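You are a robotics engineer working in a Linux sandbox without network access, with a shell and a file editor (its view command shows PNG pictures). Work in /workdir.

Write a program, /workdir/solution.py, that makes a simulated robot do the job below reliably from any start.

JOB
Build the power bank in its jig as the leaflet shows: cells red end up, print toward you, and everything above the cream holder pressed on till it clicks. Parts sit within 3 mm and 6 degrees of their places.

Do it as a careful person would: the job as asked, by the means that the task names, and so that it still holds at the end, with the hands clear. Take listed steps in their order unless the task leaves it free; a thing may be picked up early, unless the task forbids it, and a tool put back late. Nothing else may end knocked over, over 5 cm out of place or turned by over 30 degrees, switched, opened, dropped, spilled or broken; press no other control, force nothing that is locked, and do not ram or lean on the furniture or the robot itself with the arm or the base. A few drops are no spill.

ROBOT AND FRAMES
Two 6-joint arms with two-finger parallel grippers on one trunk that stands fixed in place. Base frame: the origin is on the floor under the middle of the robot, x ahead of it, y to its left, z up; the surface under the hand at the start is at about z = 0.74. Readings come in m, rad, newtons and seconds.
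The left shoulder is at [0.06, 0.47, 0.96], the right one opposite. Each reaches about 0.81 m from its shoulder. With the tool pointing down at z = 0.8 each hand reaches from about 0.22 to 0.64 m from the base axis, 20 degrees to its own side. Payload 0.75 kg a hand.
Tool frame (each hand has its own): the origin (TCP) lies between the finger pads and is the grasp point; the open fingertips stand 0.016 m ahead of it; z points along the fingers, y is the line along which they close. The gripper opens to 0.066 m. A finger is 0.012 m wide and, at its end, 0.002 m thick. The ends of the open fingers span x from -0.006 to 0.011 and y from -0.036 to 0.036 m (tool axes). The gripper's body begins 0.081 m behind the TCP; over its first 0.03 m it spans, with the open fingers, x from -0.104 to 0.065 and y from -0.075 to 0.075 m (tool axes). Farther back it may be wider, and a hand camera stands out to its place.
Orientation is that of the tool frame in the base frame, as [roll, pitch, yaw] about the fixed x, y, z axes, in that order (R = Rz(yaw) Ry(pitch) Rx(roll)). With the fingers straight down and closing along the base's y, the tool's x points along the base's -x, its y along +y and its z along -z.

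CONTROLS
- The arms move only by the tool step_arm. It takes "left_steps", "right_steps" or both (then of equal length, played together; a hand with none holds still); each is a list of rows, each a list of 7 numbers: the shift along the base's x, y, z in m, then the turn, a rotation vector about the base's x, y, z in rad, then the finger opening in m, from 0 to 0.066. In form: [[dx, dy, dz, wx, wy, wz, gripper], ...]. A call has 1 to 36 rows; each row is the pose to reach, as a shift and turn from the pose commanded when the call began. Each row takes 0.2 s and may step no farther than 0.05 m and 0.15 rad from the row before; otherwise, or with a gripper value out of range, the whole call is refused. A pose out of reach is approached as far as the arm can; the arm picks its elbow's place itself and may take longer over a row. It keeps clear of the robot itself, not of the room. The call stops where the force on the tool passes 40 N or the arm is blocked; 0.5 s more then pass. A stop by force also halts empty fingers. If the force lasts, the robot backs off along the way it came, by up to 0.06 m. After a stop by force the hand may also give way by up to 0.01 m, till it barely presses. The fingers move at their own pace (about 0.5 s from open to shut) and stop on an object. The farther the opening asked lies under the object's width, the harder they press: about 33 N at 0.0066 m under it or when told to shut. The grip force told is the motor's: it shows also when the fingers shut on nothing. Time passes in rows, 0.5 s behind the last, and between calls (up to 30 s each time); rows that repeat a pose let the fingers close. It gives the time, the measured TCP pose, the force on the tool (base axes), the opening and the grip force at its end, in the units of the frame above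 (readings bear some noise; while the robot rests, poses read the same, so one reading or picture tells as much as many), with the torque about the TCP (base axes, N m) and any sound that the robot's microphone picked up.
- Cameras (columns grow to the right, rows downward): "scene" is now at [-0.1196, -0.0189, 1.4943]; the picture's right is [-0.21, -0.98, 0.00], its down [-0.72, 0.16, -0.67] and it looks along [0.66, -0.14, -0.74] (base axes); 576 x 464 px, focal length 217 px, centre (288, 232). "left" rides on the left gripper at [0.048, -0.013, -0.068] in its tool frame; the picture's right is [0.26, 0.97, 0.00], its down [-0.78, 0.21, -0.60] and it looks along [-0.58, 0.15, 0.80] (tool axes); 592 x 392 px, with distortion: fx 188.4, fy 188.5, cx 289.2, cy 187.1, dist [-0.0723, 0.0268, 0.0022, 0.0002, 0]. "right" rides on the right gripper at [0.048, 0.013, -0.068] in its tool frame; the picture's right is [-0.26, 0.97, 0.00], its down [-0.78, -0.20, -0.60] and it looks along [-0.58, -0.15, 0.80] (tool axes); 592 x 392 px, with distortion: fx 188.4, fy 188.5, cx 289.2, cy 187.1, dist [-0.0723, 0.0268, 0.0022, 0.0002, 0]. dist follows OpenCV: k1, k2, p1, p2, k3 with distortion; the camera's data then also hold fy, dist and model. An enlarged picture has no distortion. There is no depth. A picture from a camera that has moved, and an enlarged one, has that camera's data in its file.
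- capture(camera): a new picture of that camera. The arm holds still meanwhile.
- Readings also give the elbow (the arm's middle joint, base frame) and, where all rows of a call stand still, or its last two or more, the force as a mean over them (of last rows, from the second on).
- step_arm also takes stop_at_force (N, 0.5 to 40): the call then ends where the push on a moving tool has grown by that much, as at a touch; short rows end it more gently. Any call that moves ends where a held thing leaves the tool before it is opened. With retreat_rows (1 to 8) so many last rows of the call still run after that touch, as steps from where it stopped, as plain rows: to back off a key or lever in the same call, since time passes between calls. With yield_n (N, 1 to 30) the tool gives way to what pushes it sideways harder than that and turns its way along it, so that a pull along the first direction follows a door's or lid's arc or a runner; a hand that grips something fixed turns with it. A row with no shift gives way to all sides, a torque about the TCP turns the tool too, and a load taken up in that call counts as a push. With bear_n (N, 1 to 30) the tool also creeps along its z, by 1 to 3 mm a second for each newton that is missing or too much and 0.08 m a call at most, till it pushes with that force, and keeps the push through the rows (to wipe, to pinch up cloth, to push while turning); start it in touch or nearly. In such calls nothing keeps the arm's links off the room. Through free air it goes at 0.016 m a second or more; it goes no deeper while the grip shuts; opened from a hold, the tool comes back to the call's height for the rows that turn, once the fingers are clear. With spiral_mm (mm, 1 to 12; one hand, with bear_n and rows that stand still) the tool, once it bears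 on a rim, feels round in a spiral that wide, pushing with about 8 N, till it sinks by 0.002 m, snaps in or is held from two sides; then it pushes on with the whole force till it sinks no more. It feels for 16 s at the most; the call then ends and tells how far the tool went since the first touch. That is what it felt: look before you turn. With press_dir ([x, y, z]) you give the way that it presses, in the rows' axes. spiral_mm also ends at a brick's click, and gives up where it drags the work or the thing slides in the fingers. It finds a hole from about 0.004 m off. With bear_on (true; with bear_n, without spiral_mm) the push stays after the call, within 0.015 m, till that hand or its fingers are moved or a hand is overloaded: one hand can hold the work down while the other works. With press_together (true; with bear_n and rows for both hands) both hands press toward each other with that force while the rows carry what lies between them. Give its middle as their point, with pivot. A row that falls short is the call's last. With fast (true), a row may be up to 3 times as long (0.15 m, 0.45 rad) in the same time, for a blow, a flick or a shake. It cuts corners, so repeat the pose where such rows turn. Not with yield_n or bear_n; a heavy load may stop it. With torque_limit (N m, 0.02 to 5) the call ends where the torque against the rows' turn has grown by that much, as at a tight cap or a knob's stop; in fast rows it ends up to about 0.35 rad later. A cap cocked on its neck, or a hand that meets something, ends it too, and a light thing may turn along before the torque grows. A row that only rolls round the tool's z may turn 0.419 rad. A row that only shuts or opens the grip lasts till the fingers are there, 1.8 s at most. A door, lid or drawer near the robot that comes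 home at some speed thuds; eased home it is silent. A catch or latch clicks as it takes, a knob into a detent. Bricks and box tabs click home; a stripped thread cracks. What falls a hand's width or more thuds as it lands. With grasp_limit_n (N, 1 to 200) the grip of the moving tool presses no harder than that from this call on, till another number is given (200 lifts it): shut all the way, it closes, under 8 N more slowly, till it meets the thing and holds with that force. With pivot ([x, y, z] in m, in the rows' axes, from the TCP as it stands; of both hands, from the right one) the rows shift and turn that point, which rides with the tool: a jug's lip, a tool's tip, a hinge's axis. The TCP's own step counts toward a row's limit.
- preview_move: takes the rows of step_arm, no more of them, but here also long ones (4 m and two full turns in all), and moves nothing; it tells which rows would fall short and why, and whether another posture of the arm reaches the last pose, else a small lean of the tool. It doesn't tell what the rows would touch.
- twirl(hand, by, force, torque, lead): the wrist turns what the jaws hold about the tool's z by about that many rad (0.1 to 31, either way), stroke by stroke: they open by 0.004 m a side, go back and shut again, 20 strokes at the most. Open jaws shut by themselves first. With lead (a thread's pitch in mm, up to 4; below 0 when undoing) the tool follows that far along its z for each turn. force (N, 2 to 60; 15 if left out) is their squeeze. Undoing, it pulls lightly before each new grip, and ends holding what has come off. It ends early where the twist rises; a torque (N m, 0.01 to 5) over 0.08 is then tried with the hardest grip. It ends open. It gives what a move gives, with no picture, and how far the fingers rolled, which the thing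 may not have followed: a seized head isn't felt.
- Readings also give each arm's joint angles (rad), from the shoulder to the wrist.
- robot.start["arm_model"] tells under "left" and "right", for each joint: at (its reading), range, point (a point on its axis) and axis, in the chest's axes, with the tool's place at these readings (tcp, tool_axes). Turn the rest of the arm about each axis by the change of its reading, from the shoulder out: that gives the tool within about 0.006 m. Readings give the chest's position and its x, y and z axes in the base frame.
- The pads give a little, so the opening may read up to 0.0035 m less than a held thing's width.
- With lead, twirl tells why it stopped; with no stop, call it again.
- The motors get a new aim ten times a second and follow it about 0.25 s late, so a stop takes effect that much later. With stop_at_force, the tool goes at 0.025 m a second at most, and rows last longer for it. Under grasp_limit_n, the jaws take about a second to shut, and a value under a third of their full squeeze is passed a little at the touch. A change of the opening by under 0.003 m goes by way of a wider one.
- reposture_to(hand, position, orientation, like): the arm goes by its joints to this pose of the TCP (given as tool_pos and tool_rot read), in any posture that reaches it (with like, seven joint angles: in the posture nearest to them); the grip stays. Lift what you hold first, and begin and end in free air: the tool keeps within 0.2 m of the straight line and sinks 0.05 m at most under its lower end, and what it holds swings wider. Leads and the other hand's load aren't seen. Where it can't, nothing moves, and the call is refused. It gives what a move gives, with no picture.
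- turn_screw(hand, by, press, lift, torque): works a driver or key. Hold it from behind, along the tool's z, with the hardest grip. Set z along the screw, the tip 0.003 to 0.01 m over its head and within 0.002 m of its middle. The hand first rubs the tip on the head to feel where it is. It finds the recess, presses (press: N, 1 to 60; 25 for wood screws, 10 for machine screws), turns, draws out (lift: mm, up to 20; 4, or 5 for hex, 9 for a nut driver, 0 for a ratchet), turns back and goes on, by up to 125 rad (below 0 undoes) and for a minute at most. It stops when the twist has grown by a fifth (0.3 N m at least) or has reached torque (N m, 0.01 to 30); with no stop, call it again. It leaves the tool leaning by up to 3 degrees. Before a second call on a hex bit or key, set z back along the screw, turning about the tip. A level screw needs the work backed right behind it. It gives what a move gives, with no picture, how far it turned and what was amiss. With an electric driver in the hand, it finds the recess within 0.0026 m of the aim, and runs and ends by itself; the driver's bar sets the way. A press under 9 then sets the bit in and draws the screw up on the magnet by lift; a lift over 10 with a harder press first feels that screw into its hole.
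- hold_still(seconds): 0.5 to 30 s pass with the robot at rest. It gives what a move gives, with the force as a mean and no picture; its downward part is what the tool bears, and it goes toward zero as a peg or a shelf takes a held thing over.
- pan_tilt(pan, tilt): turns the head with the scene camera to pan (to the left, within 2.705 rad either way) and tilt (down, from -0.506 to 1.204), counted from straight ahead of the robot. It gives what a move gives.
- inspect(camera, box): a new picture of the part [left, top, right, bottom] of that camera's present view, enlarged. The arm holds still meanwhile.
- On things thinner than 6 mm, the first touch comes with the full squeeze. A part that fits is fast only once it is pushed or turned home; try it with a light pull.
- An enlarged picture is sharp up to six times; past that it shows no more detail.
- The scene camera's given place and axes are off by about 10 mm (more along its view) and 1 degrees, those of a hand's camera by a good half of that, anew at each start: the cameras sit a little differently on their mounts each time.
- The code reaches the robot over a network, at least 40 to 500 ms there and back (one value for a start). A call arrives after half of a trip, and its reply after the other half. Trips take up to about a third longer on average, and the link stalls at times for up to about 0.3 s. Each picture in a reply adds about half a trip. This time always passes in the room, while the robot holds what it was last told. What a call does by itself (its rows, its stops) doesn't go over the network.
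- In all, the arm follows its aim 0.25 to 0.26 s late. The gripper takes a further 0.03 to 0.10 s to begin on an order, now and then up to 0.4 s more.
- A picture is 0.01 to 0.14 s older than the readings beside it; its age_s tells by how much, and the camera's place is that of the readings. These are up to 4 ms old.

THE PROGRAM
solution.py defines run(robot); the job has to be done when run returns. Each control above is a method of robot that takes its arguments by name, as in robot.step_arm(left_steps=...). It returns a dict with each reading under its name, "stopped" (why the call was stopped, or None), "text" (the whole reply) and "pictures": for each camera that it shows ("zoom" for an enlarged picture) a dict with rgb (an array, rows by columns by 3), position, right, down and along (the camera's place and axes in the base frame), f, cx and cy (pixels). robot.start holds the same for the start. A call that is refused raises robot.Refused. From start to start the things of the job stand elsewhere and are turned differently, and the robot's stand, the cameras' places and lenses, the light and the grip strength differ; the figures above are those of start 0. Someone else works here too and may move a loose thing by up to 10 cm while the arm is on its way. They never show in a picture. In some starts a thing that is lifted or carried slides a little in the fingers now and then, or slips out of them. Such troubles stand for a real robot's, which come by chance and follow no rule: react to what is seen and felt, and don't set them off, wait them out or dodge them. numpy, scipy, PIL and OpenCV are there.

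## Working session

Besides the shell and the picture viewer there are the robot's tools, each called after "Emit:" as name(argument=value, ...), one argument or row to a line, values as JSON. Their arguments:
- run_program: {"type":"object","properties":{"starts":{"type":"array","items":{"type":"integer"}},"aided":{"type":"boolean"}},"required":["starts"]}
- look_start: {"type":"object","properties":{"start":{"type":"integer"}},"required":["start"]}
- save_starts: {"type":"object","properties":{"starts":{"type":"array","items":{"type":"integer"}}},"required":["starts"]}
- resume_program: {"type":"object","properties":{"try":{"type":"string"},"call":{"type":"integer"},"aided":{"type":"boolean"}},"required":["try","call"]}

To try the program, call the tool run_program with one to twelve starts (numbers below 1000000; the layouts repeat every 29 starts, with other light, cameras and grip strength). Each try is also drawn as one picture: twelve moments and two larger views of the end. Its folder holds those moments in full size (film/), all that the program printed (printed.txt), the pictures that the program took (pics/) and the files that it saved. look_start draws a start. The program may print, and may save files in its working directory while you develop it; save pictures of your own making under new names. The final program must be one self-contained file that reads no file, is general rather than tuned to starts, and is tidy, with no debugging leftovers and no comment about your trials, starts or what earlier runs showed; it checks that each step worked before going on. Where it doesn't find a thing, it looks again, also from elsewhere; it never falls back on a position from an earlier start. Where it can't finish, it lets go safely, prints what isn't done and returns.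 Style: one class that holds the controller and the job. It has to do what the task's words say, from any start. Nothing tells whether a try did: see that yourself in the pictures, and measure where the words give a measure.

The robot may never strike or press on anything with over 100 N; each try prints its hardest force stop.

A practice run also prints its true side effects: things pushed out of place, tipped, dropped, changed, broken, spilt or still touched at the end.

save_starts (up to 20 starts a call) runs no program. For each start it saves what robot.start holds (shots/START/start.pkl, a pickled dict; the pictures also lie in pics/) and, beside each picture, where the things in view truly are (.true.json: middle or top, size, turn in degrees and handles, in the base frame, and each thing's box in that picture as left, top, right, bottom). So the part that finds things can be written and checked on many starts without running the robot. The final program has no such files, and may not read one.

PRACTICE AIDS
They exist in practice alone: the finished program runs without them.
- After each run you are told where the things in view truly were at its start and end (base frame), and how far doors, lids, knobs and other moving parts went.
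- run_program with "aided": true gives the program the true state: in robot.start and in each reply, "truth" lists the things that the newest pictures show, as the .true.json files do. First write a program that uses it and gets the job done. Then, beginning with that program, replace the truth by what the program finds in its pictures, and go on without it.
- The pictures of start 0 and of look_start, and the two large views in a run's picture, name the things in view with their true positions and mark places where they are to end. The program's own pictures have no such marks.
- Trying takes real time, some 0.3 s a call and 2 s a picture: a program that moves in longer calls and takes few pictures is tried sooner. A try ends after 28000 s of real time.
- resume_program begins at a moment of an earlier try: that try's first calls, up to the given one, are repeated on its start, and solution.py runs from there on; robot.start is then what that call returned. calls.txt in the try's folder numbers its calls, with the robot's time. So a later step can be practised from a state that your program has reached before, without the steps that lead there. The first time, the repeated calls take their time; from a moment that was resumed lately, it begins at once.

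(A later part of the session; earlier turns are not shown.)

```bash
cd /workdir; ls; ls src dev runs; wc -l src/*.py; cat src/h_handle.py
```

```text
dev
mos.py
pics
runs
shots
solution.py
src
start0
t1.py
dev:
_sol.py
an.py
an2.py
an3.py
base_ps.pkl
bt.py
cal.pkl
calls.py
cmp.py
col1.py
crop.py
d1.py
d2.py
d3.py
e1.py
e2.py
e3.py
ed.py
ev.py
f1.py
f2.py
geo.py
go.sh
hand0.py
hist.py
ideal.py
kin.py
lk.py
m1.py
m2.py
m3.py
m4.py
m5.py
m6.py
m7.py
m8.py
met.py
old
p1.py
p2.py
per1.py
pm.py
py
q.py
rec.py
seg.sh
sh1.py
sm.py
sol.py
solution_048.py
src_034
src_035
src_036
src_038
src_039
src_041
src_046
src_047
src_048
station.py
station_P.pkl
sv.py
t2.py
t3.py
t4.py
t5.py
t6.py
t7.py
t8.py
t9.py
t9b.py
th.py
tile.py
top.py
tp.py
tr.py
util.py
vw.py
wt.py
x1.py
x10.py
x11.py
x12.py
x2.py
x3.py
x4.py
x5.py
x6.py
x7.py
x8.py
x9.py
z.py

runs:
047_start406
047_start407
047_start408
047_start409
047_start413
047_start415
047_start416
047_start417
047_start418
047_start419
047_start424
047_start433
048_start439
048_start440
048_start441
048_start443
048_start444
048_start449
048_start450
048_start451
048_start452
048_start454
048_start455
048_start456
049_start406
049_start407
049_start408
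049_start409
049_start440
049_start441

src:
a_pose.py
b_shapes.py
build.py
c_vision.py
c_zcolour.py
d_arm.py
e_parts.py
f_job.py
g_plan.py
h_handle.py
i_survey.py
j_job.py
k_run.py
    83 src/a_pose.py
   203 src/b_shapes.py
    11 src/build.py
   206 src/c_vision.py
   189 src/c_zcolour.py
   128 src/d_arm.py
   181 src/e_parts.py
   448 src/f_job.py
   262 src/g_plan.py
   395 src/h_handle.py
   205 src/i_survey.py
   169 src/j_job.py
     2 src/k_run.py
  2482 total
    # ------------------------------------------------------------ handling parts

    def come_to(self, arm, *tools):
        """Travels to the first of some tool poses, in the posture that serves best for all of them."""
        joints = self.postures(arm, tools[0])
        costs = self.reach_costs(arm, *tools) + 0.1 * np.nan_to_num(np.abs(joints - arm.joints).sum(1))
        if not np.isfinite(costs.min()):
            raise Snag("out of the %s arm's reach" % arm.name)
        self.travel(arm, joints[costs.argmin()])

    def clear_above(self, arm, tool, joints, least=0.0):
        """The lowest pose straight over a tool pose at which the hand and its load are clear of all things."""
        tools = shifted(tool, np.outer(np.arange(least, 0.125, 0.005), Z))
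        joints = self.posture_near(arm, tools, joints)
        reached = np.minimum.accumulate(leeway(joints)) > 0.05
        return tools[np.where(reached, np.minimum(self.arm_gaps(arm, np.nan_to_num(joints), self.obstacles()), 0.018), -1).argmax()]

    def come_over(self, arm, *tools):
        """Like come_to, but the last stretch between other things leads straight down."""
        above = self.clear_above(arm, tools[0], self.postures(arm, tools[0])[self.reach_costs(arm, *tools).argmin()])
        self.come_to(arm, above, *tools)
        if above[2, 3] > tools[0][2, 3]:
            self.glide(arm, tools[0], 6 * MM)

    def rise(self, arm, least):
        self.withdraw(arm, self.clear_above(arm, self.tool(arm), arm.joints, least))
        if self.arm_gaps(arm, arm.joints[None], self.obstacles())[0] < 8 * MM:
            self.dip(arm, -0.03)

    def find_in_hand(self, arm, swing=np.zeros(3)):
        """Measures how the held thing sits between the fingers, which may have failed to swing it round."""
        thing, tool = arm.held, self.tool(arm)
        cover = turned(spread([1.5 * MM, 0.4 * MM, 1.5 * MM], [0.05, 0.06, 0.03]), tool[:3, :3]) + spread(0.01 * np.linalg.norm(swing), 0)
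        cover[3:, 3:] += 0.5 * np.outer(swing, swing)
        pic = self.look_at(arm, thing)
        found = track(thing.part.shape, thing.pose, pic, about(cover, thing.pose, carry(tool, PAD)), ASTRAY)
        self.trace("in hand", found, thing.pose, tool)  #D
        if found.match > 0.4:
            self.put(thing, found.pose)
            self.face(thing, pic)

    def grasp(self, arm, thing, pick, doubt):
        """Comes up to a thing, takes aim by the hand's camera and closes the fingers on it."""
        body, back = thing.part.shape, pose(at=-RUN_IN * Z)
        grasp, width, opening = pick.aim, pick.width, pick.opening
        self.grip(arm, opening)
        self.come_to(arm, thing.pose @ grasp @ back, thing.pose @ grasp, shifted(thing.pose @ grasp, LIFT * Z))
        anchor, cover = thing.pose, about(doubt, thing.pose, carry(thing.pose, thing.part.middle))
        pic = self.look_at(arm, thing)
        found = track(body, anchor, pic, cover, SLID)
        self.trace("far", found, anchor)  #D
        if found.match < 0.5 or sunk(thing.part, found.pose) > 6 * MM:
            self.face(thing, pic)
            raise Snag("the %s is not where it was" % thing.part.name)
        self.put(thing, found.pose)
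        near = pose(at=-0.016 * Z)
        self.glide(arm, thing.pose @ grasp @ near)
        found = locate(body, thing.pose, self.look_at(arm, thing), found.cover + spread(0.3 * MM, 0.005))
        self.trace("near", found, thing.pose)  #D
        self.put(thing, found.pose)
        self.settle(arm, thing.pose @ grasp @ near, 1.8 * MM, tries=2)
        self.glide(arm, thing.pose @ grasp, 4 * MM)
        self.settle(arm, thing.pose @ grasp, 1.4 * MM)
        self.trace("at", None, thing.pose @ grasp, self.tool(arm))  #D
        if not np.allclose(pick.aim, pick.grasp):
            for step in np.arange(opening, width + 2.5 * MM, -NOTCH)[1:]:
                self.grip(arm, step)
        self.grip(arm, 0)
        print("   opening %.1f for %.1f" % (arm.opening / MM, width / MM))  #D
        if not width - max(4.5 * MM, 0.1 * width) < arm.opening < max(width + 2.5 * MM, opening - 2 * SPARES[2]):
            self.relax(arm)
            self.let_go(arm, opening)
            raise Snag("the fingers missed the %s" % thing.part.name)
        tool, aimed = self.tool(arm), thing.pose @ grasp
        centred = shifted(aimed @ inverse(pick.grasp), tool[:3, 1] * (tool[:3, 1] @ (tool[:3, 3] - aimed[:3, 3])))
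        arm.held, arm.grasp, arm.grip_width = thing, inverse(centred) @ tool, width

    def let_go(self, arm, opening, away=RUN_IN):
        """Opens the fingers and draws them back."""
        tool, arm.held = self.tool(arm), None
        self.grip(arm, opening)
        self.glide(arm, tool @ pose(at=-away * Z))

    def pick_up(self, thing, pick):
        arm = pick.arm
        self.park(self.other(arm))
        self.fumbles.append(thing.pose @ pick.aim)
        self.grasp(arm, thing, pick, spread(2.5 * MM, 0.04))
        if self.overhang(thing.part, thing.pose) > 0:
            self.glide(arm, shifted(self.tool(arm), self.overhang(thing.part, thing.pose) * Y + 3 * MM * Z), 4 * MM)
        self.rise(arm, LIFT)
        self.fumbles.clear()
        self.find_in_hand(arm, thing.pose[:3, :3] @ offset(pick.aim, pick.grasp)[3:])

    def set_down(self, arm, goal):
        thing, tool = arm.held, goal @ arm.grasp
        self.come_to(arm, shifted(tool, 0.025 * Z), tool)
        self.glide(arm, shifted(tool, 5 * MM * Z))
        self.settle(arm, shifted(tool, 5 * MM * Z), 2.5 * MM, tries=2)
        self.glide(arm, shifted(tool, -3 * MM * Z), 2 * MM, learn=False)
        self.trace("down", None, goal, thing.pose)  #D
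        at = shifted(goal, (thing.pose[:3, 3] - goal[:3, 3]) * [1, 1, 0])
        self.let_go(arm, arm.grip_width + 2 * SPARES[2])
        thing.pose = at

    def rest(self, arm, aside=False):
        """Sets the held thing down in the safest way that there is."""
        part, solids = arm.held.part, self.obstacles()
        tilted = (pose(turn(15 * DEG * np.array([X, -X, Y, -Y])))[:, None] @ part.rests).reshape(-1, 4, 4)
        for attitudes in (part.rests, part.attitudes, tilted):
            for spot in (self.free_spot(part, each) for each in ((arm, None) if aside else (None, arm))):
                goals, costs = self.rest_costs(arm, self.resting_places(part, spot, attitudes), solids)
                if np.isfinite(costs.min()):
                    return self.set_down(arm, goals[costs.argmin()])
        raise Snag("there is no place to set down the %s" % part.name)

    def shove(self, thing, stroke):
        """Moves a thing along with the shut fingertips."""
        arm, self.fumbles = stroke.arm, []
        self.park(self.other(arm))
        self.grip(arm, 0)
        self.come_over(arm, shifted(stroke.path[0], 0.025 * Z), stroke.path[0], stroke.path[-1])
        found = locate(thing.part.shape, thing.pose, self.look_at(arm, thing), spread(2.5 * MM, 0.03))
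        path = shifted(stroke.path, (carry(found.pose, thing.part.middle) - carry(thing.pose, thing.part.middle)) * [1, 1, 0])
        self.trace("shove", found, thing.pose)  #D
        self.glide(arm, shifted(path[0], 3 * MM * Z), 4 * MM)
        self.settle(arm, shifted(path[0], 3 * MM * Z), 1.5 * MM)
        thing.pose, joints = stroke.end, [arm.joints]
        for tool in shifted(path, -stroke.sink * Z):
            joints.extend(self.straight(arm, joints[-1], tool, 4 * MM))
        self.follow(arm, joints[:max(np.logical_and.accumulate(leeway(np.array(joints)) > 0).sum(), 1)], learn=False)
        self.trace("shoved", None, path[-1], self.tool(arm))  #D
        self.relax(arm)
        self.rise(arm, LIFT)

    def make_way(self, thing, chart, cost):
        """Sets aside a loose thing that makes another one hard to take or to seat; tells whether there was one."""
        ends = np.array([thing.pose[:3, 3], np.zeros(3)])
        reaches = [(np.linalg.norm(each.pose[:3, 3] - ends, axis=1).min() - 2 * each.part.size.max(), each) for each in self.loose() if each is not thing]
        for _, blocker in sorted((pair for pair in reaches if pair[0] < 0.04), key=lambda pair: pair[0])[:4]:
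            self.forget(blocker)
            eased = self.best_start(thing, chart.anew()).cost
            self.things.append(blocker)
            if eased < cost - 10:
                pick = self.best_pick(blocker, self.chart_aside(blocker).values)
                print("  blocker", blocker.part.name, "%.1f -> %.1f, %.1f" % (cost, eased, pick.cost))  #D
                if pick.cost < cost - eased:
                    self.pick_up(blocker, pick)
                    self.rest(pick.arm, aside=True)
                    return True
        return False

    def take(self, thing, chart):
        """Picks up a thing as its chart suggests, after making way for that; tells the hand and the chart."""
        for moves_left in range(3, -1, -1):
            start = self.best_start(thing, chart)
            print("  chart", chart.values.min(1).round(1))  #D
            print("  start", round(start.cost, 1), *([] if start.cost > 1e9 else [start.arm.name, carry(start.grasp, PAD) * 1e3, start.width] if hasattr(start, "grasp") else ["SHOVE", start.arm.name, carry(start.path[[0, -1]], PAD).ravel() * 1e3, start.sink]))  #D
            if not (moves_left and start.cost > AWKWARD and self.make_way(thing, chart, start.cost)):
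                break
            chart = chart.anew()
        if not np.isfinite(start.cost):
            raise Snag("there is no way to take the %s" % thing.part.name)
        if not hasattr(start, "grasp"):
            self.shove(thing, start)
            raise Snag("the %s was hard to take and has been shoved aside" % thing.part.name)
        self.pick_up(thing, start)
        return start.arm, chart

    def hand_over(self, giver, pick):
        thing, taker = giver.held, self.other(giver)
        tool = pick.goal @ giver.grasp
        self.come_to(giver, tool, tool @ pose(at=-RUN_IN * Z))
        self.relax(giver)
        self.find_in_hand(giver)
        self.grasp(taker, thing, pick, spread(2.5 * MM, 0.03))
        giver.held = None
        self.let_go(giver, giver.grip_width + 2 * SPARES[1], 0.06)
        self.find_in_hand(taker)
        self.park(giver)

    def fetch(self, thing, seat):
        """Gets a thing into a hand in such a way that it can be seated; tells the hand and the pose to aim for."""
        chart = self.chart(thing, seat)
        for _ in range(6):
            arm = next((arm for arm in self.arms if arm.held), None)
            if arm is None:
                arm, chart = self.take(thing, chart)
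            move = self.best_move(arm, chart)
            print("  move", arm.name, move.action, round(move.cost, 1))  #D
            if move.action == "seat":
                return arm, move.goal
            if move.action == "rest":
                self.set_down(arm, move.goal)
            else:
                self.hand_over(arm, move)
        raise Snag("the %s does not get into a fit grasp" % thing.part.name)

    # ------------------------------------------------------------ seating parts

    def stack(self, but=None):
        return joined((BASE, EYE), *[(thing.part.shape, thing.pose) for thing in self.things if thing.seated and thing is not but])

    def on_stack(self, thing):
        """Whether a thing lies on what is in the jig."""
        return all(thing is not arm.held for arm in self.arms) and over_jig(thing.part, thing.pose)

    def watch(self, arm, target):
        """Sets a free hand's camera to look at a place on the jig from the side."""
        solids = self.obstacles(arm=arm)
        joints = np.vstack([self.vantages(arm, target, distance, (55 * DEG, 75 * DEG)) for distance in (0.17, 0.21, 0.26)])
        eyes = (self.tool(arm, joints) @ arm.eye)[:, :3, 3]
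        upright = (self.tool(arm, joints) @ arm.eye)[:, 2, 1]
        costs = 20 * np.linalg.norm(eyes - target, axis=1) + 0.15 * np.abs(joints - arm.joints).sum(1) + upright + 2 * unit(eyes - target)[:, 0] * -arm.signs[0]
        joints = joints[np.argsort(costs)[:80]]
        free = self.arm_gaps(arm, joints, solids) > 0.014
        if free.any():
            self.travel(arm, joints[free.argmax()])
            self.relax(arm)

    def register(self, arm, thing, seat):
        """A picture of a thing at its seat, by which the arm's frame is also set right against the stack."""
        frame = np.vstack([carry(seat, thing.part.points), seat[:3, 3] + 0.035 * np.array([X, -X, Y, -Y])])
        pic = self.look_at(arm, thing, frame)
        hiders, pic.blockers = pic.blockers, placed(*pic.hands, (thing.part.shape, thing.pose)).planes
        cover = about(spread(1.2 * MM, 0.005), EYE, seat[:3, 3])
        found = track(self.stack(thing), EYE, pic, cover, (2 * MM, 0.04))
        self.trace("stack " + arm.name, found, EYE, None, seat[:3, 3])  #D
        tipped = np.linalg.norm(offset(EYE, found.pose)[3:]) > 0.025
        if found.match > 0.4 and found.seen > (200 if tipped else 25 if found.match > 0.6 else 40):
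            arm.base, pic.pose, cover = inverse(found.pose) @ arm.base, inverse(found.pose) @ pic.pose, found.cover
            if arm.held:
                thing.pose = inverse(found.pose) @ thing.pose
        pic.blockers, pic.cover = hiders, cover + about(spread(0.1 * MM, 0.001), EYE, seat[:3, 3])
        return pic

    def measure(self, arms, thing, seat, cover, *doubts):
        """Measures a thing against the stack with the hands' cameras; tells how well the best picture matches."""
        best = 0
        for arm in arms:
            pic = self.register(arm, thing, seat)
            found = track(thing.part.shape, thing.pose, pic, cover, *doubts)
            self.trace("  thing", found, thing.pose)  #D
            best = max(best, found.match)
            if found.match > 0.45:
                self.put(thing, found.pose)
                self.face(thing, pic)
                cover = found.cover
        return best

    @staticmethod
    def bearings(arm):
        """The level directions outward from an arm to the jig, and across."""
        outward = unit(-arm.base[:3, 3] * [1, 1, 0])
        return np.array([outward, np.cross(Z, outward)])

    def tool_over(self, arm, goal, height, aside=(0, 0), sloping=1.0):
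        """The tool's pose that has the held thing so high over its goal, and aside along the arm's bearings."""
        return nudged(goal, np.r_[aside @ self.bearings(arm) + height * Z, sloping * self.slope(arm, arm.held.part)]) @ arm.grasp

    def foot(self, arm, goal):
        """How far aside of its goal and how high over it the held thing is."""
        step = arm.held.pose[:3, 3] - goal[:3, 3]
        return self.bearings(arm) @ step, step[2]

    def clicked(self, thing):
        return thing.part.clicks and not self.owed

    def slide(self, arm, goal, entry, floor, aside, depth):
        """Lands the held thing short of an opening, far corner first, and slides it outward till it drops in by some depth.

        Tells whether it went in, and the places that it swept."""
        thing, part = arm.held, arm.held.part
        ready = self.tool_over(arm, goal, entry + 5 * MM, aside - [part.short, 0])
        self.glide(arm, ready, 4 * MM)
        for _ in range(3):
            miss = self.settle(arm, ready, [0.8 * MM, 0.8 * MM, 3 * MM], inverse(arm.grasp)[:3, 3], 3, part.size.max())
            if miss < 2.5:
                break
        before = self.foot(arm, goal)
        tools = [self.tool_over(arm, goal, entry - down * MM, [aside[0] - short * part.short, before[0][1]], sloping) for down, short, sloping in STROKE]
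        self.follow(arm, self.posture_near(arm, np.array(tools), arm.joints), learn=False)
        at, height = self.foot(arm, goal)
        print("   peck", self.robot.n, (aside * 1e3).round(1), round(miss, 1), (np.r_[before] * 1e3).round(1), (np.r_[at, height] * 1e3).round(1), (offset(goal, thing.pose)[3:] * 1e3).round(), self.robot.last[arm.name + "_force"])  #D
        if floor < height < entry - np.clip(0.3 * (entry - floor), depth, 5 * MM) and not self.clicked(thing):
            self.glide(arm, self.tool_over(arm, goal, floor or -1.5 * MM, at / 2, 0), 2.5 * MM, learn=False)
            height = self.foot(arm, goal)[1]
            print("   sunk", (np.r_[self.foot(arm, goal)] * 1e3).round(1), (offset(goal, arm.held.pose)[3:] * 1e3).round(), self.robot.last[arm.name + "_force"])  #D
        if self.clicked(thing) or height < min(max(floor + 4 * MM, entry - 7 * MM), max(entry - depth, floor)):
            return True, None
        self.withdraw(arm, self.tool_over(arm, goal, entry + 9 * MM, at), 5 * MM, learn=False)
        return False, np.linspace(before[0], at, 7)

    def jab(self, arm, goal, entry, floor, aside):
        """Lands the held thing right on a tight opening and bears down on it; tells the same as slide."""
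        thing, foot = arm.held, inverse(arm.grasp)[:3, 3]
        self.alight(arm, self.tool_over(arm, goal, entry, aside), foot, 3.7 * MM, 0.45 * MM, thing.part.size.max())
        if self.foot(arm, goal)[1] < entry + 4.5 * MM:
            self.bear_down(arm, foot, thing.part.force, lambda _: self.clicked(thing) or self.foot(arm, goal)[1] < floor)
        print("   jab", self.robot.n, (np.r_[self.foot(arm, goal)] * 1e3).round(1), (offset(goal, thing.pose)[3:] * 1e3).round())  #D
        if not self.clicked(thing):
            self.measure((arm, self.other(arm)), thing, goal, spread([0.5 * MM, 0.5 * MM, 2 * MM], 0.05), SLID)
        at, height = self.foot(arm, goal)
        if self.clicked(thing) or height < 3.3 * MM and np.linalg.norm(at) < 3 * MM:
            return True, None
        self.withdraw(arm, self.tool_over(arm, goal, max(entry + 9 * MM, height + 5 * MM), at), 3 * MM, learn=False)
        return False, at[None]

    def enter(self, arm, goal, entry, floor):
        """Leads the held thing past a rim and down to a height, trying the likeliest places first."""
        thing, part, popped = arm.held, arm.held.part, self.popped
        spots = np.mgrid[-4:4.1:0.25, -3:3.1:0.25].reshape(2, -1).T * MM
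        chances = 1 / (1 + np.square(spots / MM).sum(1)) ** 2
        viewers = [arm]
        for attempt in range(6 if part in (PLUG, BUTTON) else 12):
            if attempt == (0 if part in (PLUG, LID) else 3):
                self.watch(self.other(arm), goal[:3, 3] + (entry + 0.01) * Z)
                viewers.append(self.other(arm))
            if part is PLUG or attempt in (0, 1, 3, 6, 9):
                self.measure(viewers, thing, goal, about(spread(0.8 * MM, 0.015), thing.pose, carry(self.tool(arm), PAD)), SLID)
            if apart(part, thing.pose, goal) > np.pi / 2:
                raise Snag("the %s is held the wrong way round" % part.name)
            aim = arm, goal, entry, floor, spots[chances.argmax()]
            entered, tried = self.jab(*aim) if part is PLUG else self.slide(*aim, max(2.5 - 0.25 * attempt, 1.5) * MM)
            if entered:
                return
            if self.popped > popped:
                raise Snag("something came loose under the %s" % part.name)
            chances *= 1 - 0.7 * np.exp(-np.square((spots - tried[:, None]) / (0.8 * MM)).sum(2).min(0))
        if part is BUTTON:
            self.put(thing, thing.pose @ part.twin)
        raise Snag("the %s does not enter its seat" % part.name)

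    def insert(self, arm, goal):
        """Leads the held thing into its seat as far as there is room for the fingers, and lets it go."""
        thing, part, opening = arm.held, arm.held.part, arm.grip_width + 2 * SPARES[0]
        heights = np.linspace(*part.release, 9)
        gaps = hand_gaps(np.array([self.tool_over(arm, goal, height, sloping=0) for height in heights]), opening, self.obstacles())
        lowest = heights[np.argmax(gaps > min(0.5 * MM, gaps.max() - 0.1 * MM))]
        print("   lowest", lowest, (gaps * 1e3).round(1))  #D
        self.come_over(arm, self.tool_over(arm, goal, part.entries[0] + HOVER), self.tool_over(arm, goal, part.release.mean(), sloping=0))
        try:
            for entry, floor in zip(part.entries, [*part.entries[1:] + HOVER, lowest]):
                self.enter(arm, goal, entry, floor)
        except Snag:
            if not self.clicked(thing):
                raise
        self.let_go(arm, arm.opening + NOTCH if gaps.max() < MM else opening, 0.03)

    def press(self, arm, thing, point, boldness):
        """Presses on a point of a thing with the shut fingertips till no click is owed, unless the point is covered."""
        part, point = thing.part, carry(thing.pose, point)
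        tilt, way, roll = np.mgrid[25:66:8, -40:41:10, 0:360:90].reshape(3, -1) * DEG
        tools, tips = fingertip_poses(point, way + np.arctan2(*(point - arm.base[:3, 3])[1::-1]), tilt, roll)
        costs = self.reach_costs(arm, shifted(tools, 0.015 * Z), shifted(tools, -4 * MM * Z)).min(-1) + 0.3 * (1 - np.cos(roll))
        costs += gap_cost(hand_gaps(shifted(tools, 4 * MM * Z), 0, self.obstacles(arm=arm))) + 2 * np.abs(tilt - part.slant)
        costs += self.random.uniform(0, 2 * (boldness - 1), len(costs))
        if np.isfinite(costs.min()):
            tool, tip = tools[costs.argmin()], tips[costs.argmin()]
            self.rise(arm, 0.015)
            self.grip(arm, 0)
            self.come_to(arm, shifted(tool, 0.015 * Z), tool)
            self.register(arm, thing, thing.pose)
            print("   press", part.name, (point * 1e3).round(), "tilt %.0f roll %.0f" % (tilt[costs.argmin()] / DEG, roll[costs.argmin()] / DEG))  #D
            self.alight(arm, tool, tip, 5.5 * MM, 0.8 * MM)
            self.bear_down(arm, tip, boldness * bearable(part, point), lambda share: share > part.firm and not self.owed, 1 if part is BUTTON else 6)
            self.dip(arm, -0.02)

    @staticmethod
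    def seat_near(thing, seat):
        """The seat, turned as the thing is."""
        like = seat @ thing.part.turns
        return like[np.linalg.norm(offset(like, thing.pose)[:, 3:], axis=1).argmin()]

    def lies_in(self, thing, seat):
        step = offset(self.seat_near(thing, seat), thing.pose)
        return np.linalg.norm(step[:2]) < 2.5 * MM and -3 * MM < step[2] < thing.part.deepest and np.linalg.norm(step[3:5]) < 10 * DEG and abs(step[5]) < 20 * DEG

    def inspect_seat(self, arm, thing, seat):
        """Makes sure that a thing that was let go lies in its seat, and tells how high over it."""
        part, seat, clicked = thing.part, self.seat_near(thing, seat), self.clicked(thing)
        likely, fits = shifted(seat, np.clip(thing.pose[2, 3] - seat[2, 3], 0, 0.006) / 2 * Z * (not clicked)), []
        for viewer in (arm, self.other(arm)):
            thing.pose = likely
            if viewer is not arm:
                self.watch(viewer, carry(seat, part.middle))
            match = self.measure((viewer,), thing, seat, spread([0.7 * MM, 0.7 * MM, 3 * MM], 0.03), *[SLID] * (not clicked))
            print("   seated %.2f" % match, (offset(seat, thing.pose) * 1e3).round(1))  #D
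            if apart(part, thing.pose, seat) > np.pi / 2:
                raise Snag("the %s sits the wrong way round" % part.name)
            if clicked or match > 0.45 and self.lies_in(thing, seat):
                return thing.pose[2, 3] - seat[2, 3]
            fits.append((match, thing.pose))
        thing.pose = max(fits, key=lambda each: each[0])[1]
        raise Snag("the %s is not in its seat" % part.name)
```

```bash
cd /workdir; cat src/j_job.py; cat src/e_parts.py
```

```text
    # ------------------------------------------------------------ the job

    def secure(self, arm, thing, seat):
        """Makes sure that a thing lies in its seat, and presses it home."""
        part, height = thing.part, self.inspect_seat(arm, thing, seat)
        for boldness in BOLDNESS:
            for point in part.presses:
                if not self.clicked(thing) and (height > PROUD or part.clicks and not self.popped):
                    self.press(arm, thing, point, boldness)
                    height = self.inspect_seat(arm, thing, seat)
        if not self.clicked(thing) and (height > PROUD + 0.5 * MM or part.clicks and not self.popped and self.mishaps < 3):
            raise Snag("the %s does not go home" % part.name)
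        thing.pose, thing.seated = self.seat_near(thing, seat), True
        self.built.append(thing)

    def covered(self):
        return any(thing.part is LID for thing in self.built)

    def exposed(self):
        """The parts that have to click and can be got at, the latest first."""
        return [thing for thing in self.built[::-1] if thing.part.clicks and (thing.part in (LID, BUTTON, PLUG) or not self.covered())]

    def mend(self, rounds):
        """Presses on the seated parts, in rounds of some boldness, till those that came loose have clicked again."""
        self.due = sum(thing.part.clicks for thing in self.built)
        for boldness in rounds:
            for thing in sorted(self.exposed(), key=lambda thing: (thing.part is PLUG) * (abs(thing.pose[0, 3]) - 1)):
                for point in thing.part.presses:
                    if self.owed and (thing.part is not BUTTON or boldness > 1 and not self.to_do()):
                        with suppress(Snag):
                            self.press(self.nearer, thing, point, boldness)

    def audit(self):
        """While a click is missing, looks whether one of the latest parts has been knocked off its seat."""
        for thing in self.exposed()[:3]:
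            if self.owed:
                seat = thing.pose
                self.park(self.other(self.nearer))
                self.watch(self.nearer, carry(seat, thing.part.middle))
                thing.seated, self.built = False, [each for each in self.built if each is not thing]
                self.inspect_seat(self.nearer, thing, seat)
                if thing.part is PLUG and apart(PLUG, thing.pose, seat) > 6 * DEG:
                    raise Snag("a plug has been knocked askew")
                thing.pose, thing.seated = seat, True
                self.built = sorted(self.built + [thing], key=lambda each: PARTS.index(each.part))

    def cost_alone(self, thing, *fitted):
        """What it would cost to move a thing away if it were the only loose one, and these parts were in the jig."""
        things = self.things
        self.things = [thing] + [Record(part=part, pose=part.seats[0], seated=True) for part in fitted]
        cost = self.best_start(thing, self.chart_aside(thing)).cost
        self.things = things
        return cost

    def clear_jig(self, scene):
        """While the stack is low, fetches away the loose things that could hardly be got at behind it later."""
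        for thing in self.loose():
            x, y, _ = carry(thing.pose, thing.part.middle)
            if not thing.weighed and abs(x) < 0.17 and y > -0.04 and not self.on_stack(thing):
                later = self.cost_alone(thing, SHELL, LID)
                if later > AWKWARD and later > self.cost_alone(thing) + 15:
                    self.examine(thing, scene)
                    print("  clear", thing.part.name, (thing.pose[:3, 3] * 1e3).round(), "%.1f" % later)  #D
                    self.rest(self.take(thing, self.chart_aside(thing))[0], aside=True)
                thing.weighed = True

    def choose(self, part, seat):
        """The loose part that is best to take next, looked at from near by; first any that went astray on the stack."""
        scene = self.survey(part)
        if len(self.built) < 4 and self.mishaps < 4:
            self.clear_jig(scene)
        things = [thing for thing in self.loose(part) if self.on_stack(thing)] or self.loose(part)
        if not things:
            raise Snag("no %s is to be seen" % part.name)
        if len(things) > 1:
            chart = self.chart(things[0], seat)
            things.sort(key=lambda thing: self.best_pick(thing, chart.values).cost + self.random.uniform(0, 3 * self.mishaps))
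        if not self.clicked(things[0]):
            self.examine(things[0], scene)
        return things[0]

    def mount(self, part, seat):
        """Finds a part, brings it to its seat and makes it fast there."""
        self.popped, self.due = self.owed, self.due + part.clicks
        thing = self.choose(part, seat)
        if self.clicked(thing) and apart(part, thing.pose, seat) < np.pi / 2 or self.lies_in(thing, seat) and self.mishaps % 2 != part.clicks:
            arm = self.nearer
            self.park(self.other(arm))
            self.watch(arm, carry(seat, part.middle))
        else:
            arm, goal = self.fetch(thing, seat)
            self.insert(arm, goal)
        try:
            self.secure(arm, thing, seat)
        except Snag:
            if part is BUTTON and not self.clicked(thing) and thing.pose[2, 3] - seat[2, 3] > 4.2 * MM:
                thing.pose = thing.pose @ part.twin
            raise

    def free_hands(self):
        """Sets down what a hand still holds, and takes both hands out of the way."""
        for arm in sorted(self.arms, key=lambda arm: arm.held is not None):
            for _ in range(3):
                try:
                    self.rise(arm, 0.02)
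                    if arm.held:
                        self.rest(arm)
                    self.park(arm)
                    break
                except self.setbacks as snag:
                    print("Snag: %s." % snag)

    def to_do(self):
        """The empty seats and their parts in the leaflet's order.

        The cells go in toward the nearer arm and the plugs away from it, so that a plug has one neighbour at most."""
        def turn_of(part, seat):
            return {"cell": -1, "plug": 1}.get(part.name, 0) * np.linalg.norm(seat[:3, 3] - self.nearer.home[:3, 3])

        return [(part, seat) for part in PARTS for seat in sorted(part.seats, key=lambda seat: turn_of(part, seat))
                if not any(np.allclose(thing.pose[:3, 3], seat[:3, 3]) for thing in self.built)]

    def try_step(self):
        """Makes fast what came loose, then mounts the next part; tells whether that went without a snag."""
        try:
            self.mend(BOLDNESS[:1])
            self.audit()
            if not self.mishaps and not (self.covered() and self.to_do()):
                self.mend(BOLDNESS[1:])
            if self.to_do():
                self.mount(*self.to_do()[0])
            elif self.owed:
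                raise Snag("a click is missing")
            return True
        except self.setbacks as snag:
            print("Snag: %s." % snag)
            if not isinstance(snag, Snag): tell(traceback.format_exc()[-600:])  #D
            self.free_hands()
            return False
        finally:
            for arm in self.arms:
                arm.base = arm.home

    def assemble(self):
        """Mounts part after part, till all are in and fast or there have been too many snags."""
        snags = 0
        while self.mishaps < (TRIES if self.to_do() else 3 * bool(self.owed)) and snags < MOST_SNAGS:
            if self.try_step():
                self.mishaps = 0
                for arm in self.arms:
                    arm.declined = arm.declined[:0]
            else:
                self.mishaps, snags = self.mishaps + 1, snags + 1
        self.mend((1.5, 1))

    def build(self):
        """Does the whole job, leaves the hands clear and prints how it stands."""
        try:
            self.prepare()
            self.assemble()
        except self.setbacks as snag:
            print("Giving up: %s." % snag)
        self.free_hands()
        if self.to_do():
            print("Not done: no %s in place." % ", ".join(part.name for part, _ in self.to_do()))
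        if self.owed:
            print("Not done: %d of the parts in place did not click." % self.owed)
        if not self.to_do() and not self.owed:
            print("The power bank is built.")
# ---------------------------------------------------------------- the station and the parts
# The station's frame has its origin on the mat under the middle of the jig, x to the robot's right,
# y away from it and z up. A part's frame lies the same way when it is seated, with z = 0 at its foot.

TABLE = -8 * MM
AREA = np.array([(-0.6, -0.45), (0.6, 0.18)])
CELL_SPOTS = [(x, y) for y in (22, -22) for x in (-39, -13, 13, 39)]
PORTS = (-37, -17, 3)

BASE = shape(
    box(116, 68, (3.6, 22), "black", 0.1), *[bore(x, y, 22, 19.05) for x, y in CELL_SPOTS],
    *[rod(x, 0, (22, 56), 7.6, "black", 0, (1,)) + rod(x, 0, (56, 68), 4.5, "black", 0, ()) for x in (-52.5, 52.5)])
STATION = shape(
    box(800, (-215, 105), (-8, -0.1), "mat", 1),
    *[box(x, 84, (0, 3.3), "silver", 0.1) for x in both_sides(63.6, 72)],
    *[box(x, y, (0, 3.3), "silver", 0.1) for x in both_sides(30, 63.6) for y in both_sides(38.9, 46)],
    *[box(around(-282, 196), around(y, 32), (0, 16), "grey", 0.3) for y in (-110, -175)],
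    *[box(around(-190, 84), around(y, 20), (0, 14), "grey", 0.3) + bore(-216, y, 14, 5.7) + bore(-164, y, 14, 5.7) for y in (20, -40)],
    box(around(-70, 80), around(-160, 26), (0, 10), "grey", 0.3), window(-70, -160, 10, 25.2, 5.7),
    box(around(45, 32), around(-160, 26), (0, 10), "grey", 0.3), window(45, -160, 10, 14, 5.2),
    *[box(around(x, 26), around(-170, 20), (0, 12), "grey", 0.3) + window(x, -170, 12, 13.3, 5.6) for x in (115, 160, 205)],
    *[box(around(x, 7), around(-15, 70), (0, 7), "black", 0.3) for x in (-361, -309)],
    box(116, 68, (3.6, 22), "black", 0.1), *[bore(x, y, 22, 19.05) for x, y in CELL_SPOTS])
MAT, FIXTURES = shape(STATION.solids[:1]), shape(STATION.solids[1:])
# The table, the leaflet and the walls; in the robot's frame, the platform that bears the arms and the room that the robot keeps round it.
ROOM = shape(*[box(*spans, None)[-1:] for spans in ((1800, (-700, 400), (-200, -8)), ((-262, 245), (121, 220), (-8, 330)),
                                                    ((-900, -700), (-700, 400), (-8, 900)), (1800, (290, 400), (-8, 900)))])
WALLS = shape(ROOM.solids[1:])
HEADROOM = shape(box(1400, (-450, 180), (-200, 92), None)[-1:])
PLATFORM = shape(box((-300, 170), 1300, (775, 840), None)[-1:])
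BODY = shape(box((-300, 188), 1300, (700, 850), None)[-1:], *[box((-30, 150), around(y, 180), (700, 1000), None)[-1:] for y in (-470, 470)])

SHAPES = dict(
    cell=shape(rod(0, 0, (0, 65), 18.5, "teal", 2.5), patch(20, 20, (55.5, 61.5), "red"), disc(65.15, 13.9, "red"), disc(65.15, 6.6, "silver"), patch(14, 14, 1, None, True)),
    holder=shape(box(114, 66, (0, 7), "cream"), box(39.8, 13.9, (7, 16.8), "cream"), window(0, 0, 16.8, 25, 5.2),
                 *[bore(x, y, 7, 19.9) for x, y in CELL_SPOTS], *[bore(x, 0, 7, 5.7) for x in (-52.5, 52.5)],
                 *[bore(x, y, 7, 4.5) for x in (-26, 26) for y in (-22, 22)]),
    rail=shape(box(100, 12, (12.5, 21), "red", 0.8), *[rod(x, 0, (0.4, 12.5), 3.8, "silver", 1, (-1,)) for x in (-26, 26)],
               *[window(x, 0, 12.2, 9, 9, -1, "silver") + bore(x, 0, 21, 4) for x in (-39, -13, 13, 39)]),
    board=shape(box(96, 27, (7.1, 8.6), "green"), box(24, 4.5, (0, 7.1), "black"),
                *[box(around(x, 14.4), 7, (8.6, 23), "silver") + window(x, 0, 23, 12.7, 4.9) for x in PORTS],
                box(around(24, 18), 7.7, (8.6, 15.7), "black"), box(around(41.8, 6.5), 6.5, (8.6, 13.1), "silver"),
                rod(41.8, 0, (13.1, 24.7), 3.2, "black", 1, (1,))),
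    display=shape(box(20, 18, (6.5, 15.5), "white", 0.7), box(12, 3.5, (0, 6.5), "gold", 0.4), window(0, 0, 15.5, 17.8, 15.85, 1, "glass"),
                  window(0, -6.4, 15.5, 15.8, 1.4, 1, "azure")),
    shell=shape(*[box(124, y, (0, 88), "slate") for y in both_sides(35, 38)], *[box(x, 76, (0, 88), "slate") for x in both_sides(59, 62)]),
    lid=shape(box(124, 76, (5, 8), "black", 0.2), box(117, 69, (0, 5), "black"), box(55, around(19.2, 11), (5, 21.5), "black", 3),
              *[window(x, 0, 8, 15.7, 8.5) for x in PORTS], window(23.9, 0, 8, 18.8, 16.5), bore(41.6, 0, 8, 11.8)),
    button=shape(rod(0, 0, (0, 14), 10, "orange", 0.9)),
    plug=shape(box(16, 9, (12, 20), "white", 0.8), box(12, 4.6, (0.5, 12), "white", 0.2)))


ROUND = pose(turn(np.outer(np.arange(0, 360, 15) * DEG, Z)))
HALF_TURN = ROUND[12]
# Points on a cell's red band and red top, and their normals.
RED_END = (np.vstack([carry(ROUND, np.array(point) * MM) for point in ((9.25, 0, 54), (9.25, 0, 58.5), (9.25, 0, 63), (5.1, 0, 65))]),
           np.vstack([carry(ROUND, normal) for normal in (X, X, X, Z)]))
STRIPE = np.array([(x, -6.4, 15.5) for x in np.linspace(-7, 7, 15)]) * MM
PRINT = np.array([(x, -38, z) for z in range(44, 62, 2) for x in np.linspace(-30, 30, 100)]) * MM
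UPRIGHT, ON_FRONT, ON_BACK, ON_TOP = pose(turn(np.outer(np.array([0, 90, -90, 180]) * DEG, X)))
ON_LEFT, ON_RIGHT = pose(turn(np.outer(np.array([-90, 90]) * DEG, Y)))
# The ways in which a loose part may lie, as turns in degrees from upright.
TILTS = {name: [a * X for a in about_x] + [a * Y for a in about_y] for name, about_x, about_y in (
    ("cell", (0, 90, 180), ()), ("holder", (0,), ()), ("rail", (0, 90, 180), ()), ("board", (0, 30, -30, 130, -130, 180), ()),
    ("display", (0, 50, -50, 90, -90, 180), (50, -50, 90, -90)), ("shell", (0,), ()), ("lid", (0,), ()), ("button", (0, 90), ()), ("plug", (0, 85, 180), (85,)))}
SPARES = np.array([2.2, 4, 7]) * MM
# How a part may lean toward the robot as it enters its seat.
LEANS = np.array([0, 4, 8, 12]) * DEG
# Where a grasp does not fit as it is, it may be taken higher, or turned about the vertical, or leaning: rise, twist, lean and cost.
EASINGS = [(rise * MM, twist * DEG, lean * DEG, 2 * rise + (abs(twist) + abs(lean)) / 6 + 6 * bool(twist or lean) + (twist / 15) ** 2)
           for twist, lean in [(0, 0)] + [(side * twist, side * lean) for twist, lean in ((0, 10), (15, 0), (0, 20), (30, 0), (0, 30), (45, 0)) for side in (1, -1)]
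           for rise in (0, 1.5, 3)]
# The stroke that finds a way in: how far under the rim, how far short and how much of the slope.
STROKE = ((-2.5, 1, 1), (0, 1, 1), (2, 1, 1), (3.5, 0.8, 1), (5, 0.6, 1), (6, 0.3, 0.9), (7, 0, 0.6), (8, 0, 0.3))
# How far a thing may have slid, or have gone astray: shift and turn.
SLID, ASTRAY = (2.5 * MM, 0.07), (7 * MM, 0.25)
AWKWARD = 24
TRIES, MOST_SNAGS = 10, 40
LEVERAGE, BOLDNESS = 0.26, (1, 1.15, 1.5)
RUN_IN, LIFT, HOVER, PROUD = 40 * MM, 40 * MM, 12 * MM, 2 * MM


def gap_cost(gaps):
    return np.where(gaps > -1.2 * MM, 10 * np.exp(-np.maximum(gaps / (1.2 * MM), -1)), np.inf)


def cheapest(costs, most=25):
    order = np.argsort(costs)[:most]
    return order[np.isfinite(costs[order])]


def pinch(at, axis, width, bite=2, cost=0.0, skews=(0,), angles=range(0, 360, 15), shallow=False):
    """Grasps, from all sides, that close along an axis on a point; the tips pass it by bite.

    In a shallow grasp it is the tips' lowest corner that comes to the point."""
    rows = []
    for angle in angles:
        z = turn(axis * angle * DEG) @ (X if axis is Z else -Z)
        for y in (axis, -axis):
            for skew in skews:
                rot = np.column_stack([np.cross(y, z), y, z]) @ turn(X * skew * DEG)
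                tip = TIP_EDGES[int(rot[2, 0] < 0)] if shallow else PAD
                rows.append((pose(rot, np.array(at) * MM + rot @ (bite * MM * Z - tip)), width * MM, cost + 0.1 * abs(skew)))
    return rows


def unlike(turns, tilts, step):
    """The tilts, each turned about the vertical in steps of degrees, but for those that look like an earlier one."""
    kept = []
    for m in (pose(turn(np.outer(np.arange(0, 360, step) * DEG, Z)))[:, None] @ tilts).reshape(-1, 4, 4):
        if not kept or apart(Record(turns=turns), m, np.array(kept)).min() > 4 * DEG:
            kept.append(m)
    return np.array(kept)


def part(name, seats, entries, release, turns, rests, presses, *pinches, slopes=(0, 0), short=1.8, clicks=True, force=13, firm=0.0, slant=0, twin=None,
         deepest=None):
    """What there is to know of a kind of part.

    It has to find its way in at the entries, in mm over the seat; it lands short of them by some mm, its foot sloping by
    so many degrees along x and y. It may be let go between the two heights of release, and is then pressed home at the
    presses, with the force at most and the share firm of it at least, by fingers that slant by so many degrees. It looks
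    alike after its turns, has the outline of its twin and lies safely on its rests."""
    body = SHAPES[name]
    grasps, widths, costs = map(np.array, zip(*[row for rows in pinches for row in rows]))
    own = placed((body, EYE))
    free, dense = hand_gaps(grasps, widths, own) > -1.2 * MM, surface(body, 3000).points
    for width in set(widths):
        free[widths == width] &= distances(carry(inverse(grasps[widths == width]), dense), placed((fingers_shape(width), EYE)), MM).min(1) > -0.7 * MM
    end_on = (np.linalg.norm(carry(grasps, MOUNT[:3, 3] * [1, 0, 1])[:, :2], axis=1) < 0.018) & (body.size[2] > 3 * body.size[0])
    grasps, widths, costs = grasps[free], widths[free], (costs + 2 * end_on)[free]
    room = [np.min([hand_gaps(grasps @ pose(at=-back * Z), np.minimum(widths + 2 * spare, WIDEST), own) for back in (0, 0.008, 0.02)], 0) for spare in SPARES]
    attitudes = unlike(turns, pose(turn(np.array(TILTS[name]) * DEG)), 7.5 if body.size.max() > 0.03 else 15)
    return Record(name=name, shape=body, colour=body.solids[0].colour, middle=body.middle, size=body.size, skin=surface(body, 500),
                  points=np.vstack([s.corners for s in body.solids] + [body.edges[::4, :3], surface(body, 150).points]),
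                  turns=turns, twin=twin, attitudes=attitudes, rests=unlike(turns, np.array(rests), 15),
                  grasps=grasps, widths=widths, costs=costs, room=np.array(room), passes={},
                  seats=pose(at=np.array(seats) * MM), entries=np.array(entries) * MM, release=np.array(release) * MM,
                  slopes=np.array(slopes) * DEG, short=short * MM, presses=np.array(presses) * MM, clicks=clicks, force=force, firm=firm,
                  slant=slant * DEG, deepest=(deepest or min(release[1] + 1.5, entries[-1] - 0.6)) * MM)


HALF, SLANTS = range(0, 181, 15), (-75, -60, -45, 45, 60, 75)
CELL = part("cell", [(x, y, 4) for x, y in CELL_SPOTS], [18], (0, 8), ROUND, [UPRIGHT], [(0, 0, 65)],
            *[pinch((0, 0, z), X, 18.5, bite, angles=HALF) for z, bite in ((57, 3), (36, 4), (14, 4))],
            slopes=(3, 4), clicks=False, firm=0.35, twin=shifted(ON_TOP, 65 * MM * Z))
HOLDER = part("holder", [(0, 0, 56)], [13], (9.5, 10), ROUND[::12], [UPRIGHT], [(16, 0, 16.8), (-16, 0, 16.8)],
              pinch((0, 0, 13.5), X, 39.8, 1), *[pinch((x, 0, 13.5), Y, 13.9, 1, cost=0.02 * x) for x in (0, 13)],
              short=0.4, clicks=False, firm=0.35)
RAIL = part("rail", [(0, y, 56.8) for y in (-22, 22)], [5.8], (0, 3), ROUND[::12], [ON_FRONT, ON_TOP], [(-26, 0, 21), (26, 0, 21)],
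            pinch((44, 0, 18), Y, 12, cost=1, skews=(0, -5, 5)), *[pinch((x, 0, 17.5), Y, 12, cost=0.015 * x) for x in (0, 26)],
            *[pinch((x, 0, 16.7), Z, 8.8, cost=0.015 * x) for x in (0, 13, 41)], pinch((26, 0, 5), X, 3.8, 2, 7, angles=range(105, 256, 15)),
            short=1.2)
BOARD = part("board", [(0, 0, 65.7)], [7], (0, 3), ROUND[:1], [UPRIGHT], [(3, 0, 23)],
             pinch((-17, 0, 19), X, 54.4, 1), *[pinch((x, 0, 17.5), Y, 7, cost=0.015 * abs(x)) for x in PORTS],
             *[pinch((x, 0, 7.85), Y, 27, 4, cost=1) for x in (-30, 30)], *[pinch((x, y, 7.85), Z, 1.5, 1, cost=1.5) for x in (-30, 30) for y in (-9, 9)],
             slopes=(1.5, 5), twin=HALF_TURN)
DISPLAY = part("display", [(24, 0, 75.4)], [6], (0, 3), ROUND[:1], [ON_FRONT, ON_BACK, ON_TOP, ON_LEFT, ON_RIGHT], [(0, 0, 15.5)],
               pinch((0, 0, 12), X, 20, 0), pinch((0, 0, 10.5), X, 20, 0, 0.5, angles=SLANTS, shallow=True), pinch((0, 0, 12), Y, 18, 0),
               pinch((0, 0, 2.5), Y, 3.5, cost=1), *[pinch((0, y, 10.7), Z, 9.5, 0, cost=1) for y in (-6, 6)],
               *[pinch((0, 0, 12), unit((10, y, 0)), 26.3, 3, 7, angles=SLANTS) for y in (-9, 9)],
               slopes=(3, 5), twin=HALF_TURN)
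SHELL = part("shell", [(0, 0, 3.6)], [60, 18.4], (0, 8), ROUND[:1], [UPRIGHT], [(0, -36.5, 88), (0, 36.5, 88)],
             *[pinch((x, y, 79), X, 3, cost=0.03 * abs(y)) for x in (-60.5, 60.5) for y in (-18, 0, 18)],
             *[pinch((x, y, 79), Y, 3, cost=0.03 * abs(x)) for x in (-30, 0, 30) for y in (-36.5, 36.5)],
             twin=HALF_TURN)
LID = part("lid", [(0, 0, 86.6)], [5], (0, 3), ROUND[:1], [UPRIGHT], [(-4, -9, 8), (0, 19.2, 21.5)],
           pinch((0, 19.2, 16), X, 55, 1), *[pinch((x, 19.2, 16), Y, 11, cost=0.02 * abs(x)) for x in (-18, 0, 18)],
           *[pinch((x, -15, 4), Z, 8, 1, cost=2) for x in (-52, 52)], slopes=(1.5, 2), force=19.5, firm=1)
BUTTON = part("button", [(41.8, 0, 85.3)], [9.2], (0, 5), ROUND, [UPRIGHT, ON_TOP, ON_FRONT], [(0, 0, 14)],
              pinch((0, 0, 10), X, 10, angles=HALF), pinch((0, 0, 5), X, 10, angles=HALF), pinch((0, 0, 7), Z, 14, 1, cost=1, angles=(0,)),
              slopes=(3, 4), slant=55, twin=shifted(ON_TOP, 14 * MM * Z))
PLUG = part("plug", [(x, 0, 83.6) for x in PORTS], [5], (0, 2), ROUND[::12], [ON_FRONT, ON_TOP], [(0, 0, 20)],
            pinch((0, 0, 16.5), X, 16, 1), pinch((0, 0, 16.5), X, 16, 0.5, 2, angles=SLANTS, shallow=True), pinch((0, 0, 16), Y, 9, 1, 4),
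            pinch((0, 0, 4), Y, 4.7, 1, cost=1), pinch((0, 0, 10), Z, 19.7, 1, cost=1), deepest=4.8)
PARTS = (CELL, HOLDER, RAIL, BOARD, DISPLAY, SHELL, LID, BUTTON, PLUG)


def bearable(part, point):
    """How hard a seated part may be pressed at a point; what rides on the board must not lever it off its header."""
    return min(part.force, LEVERAGE / max(abs(point[0]), MM)) if part in (DISPLAY, BUTTON, PLUG) else part.force
```

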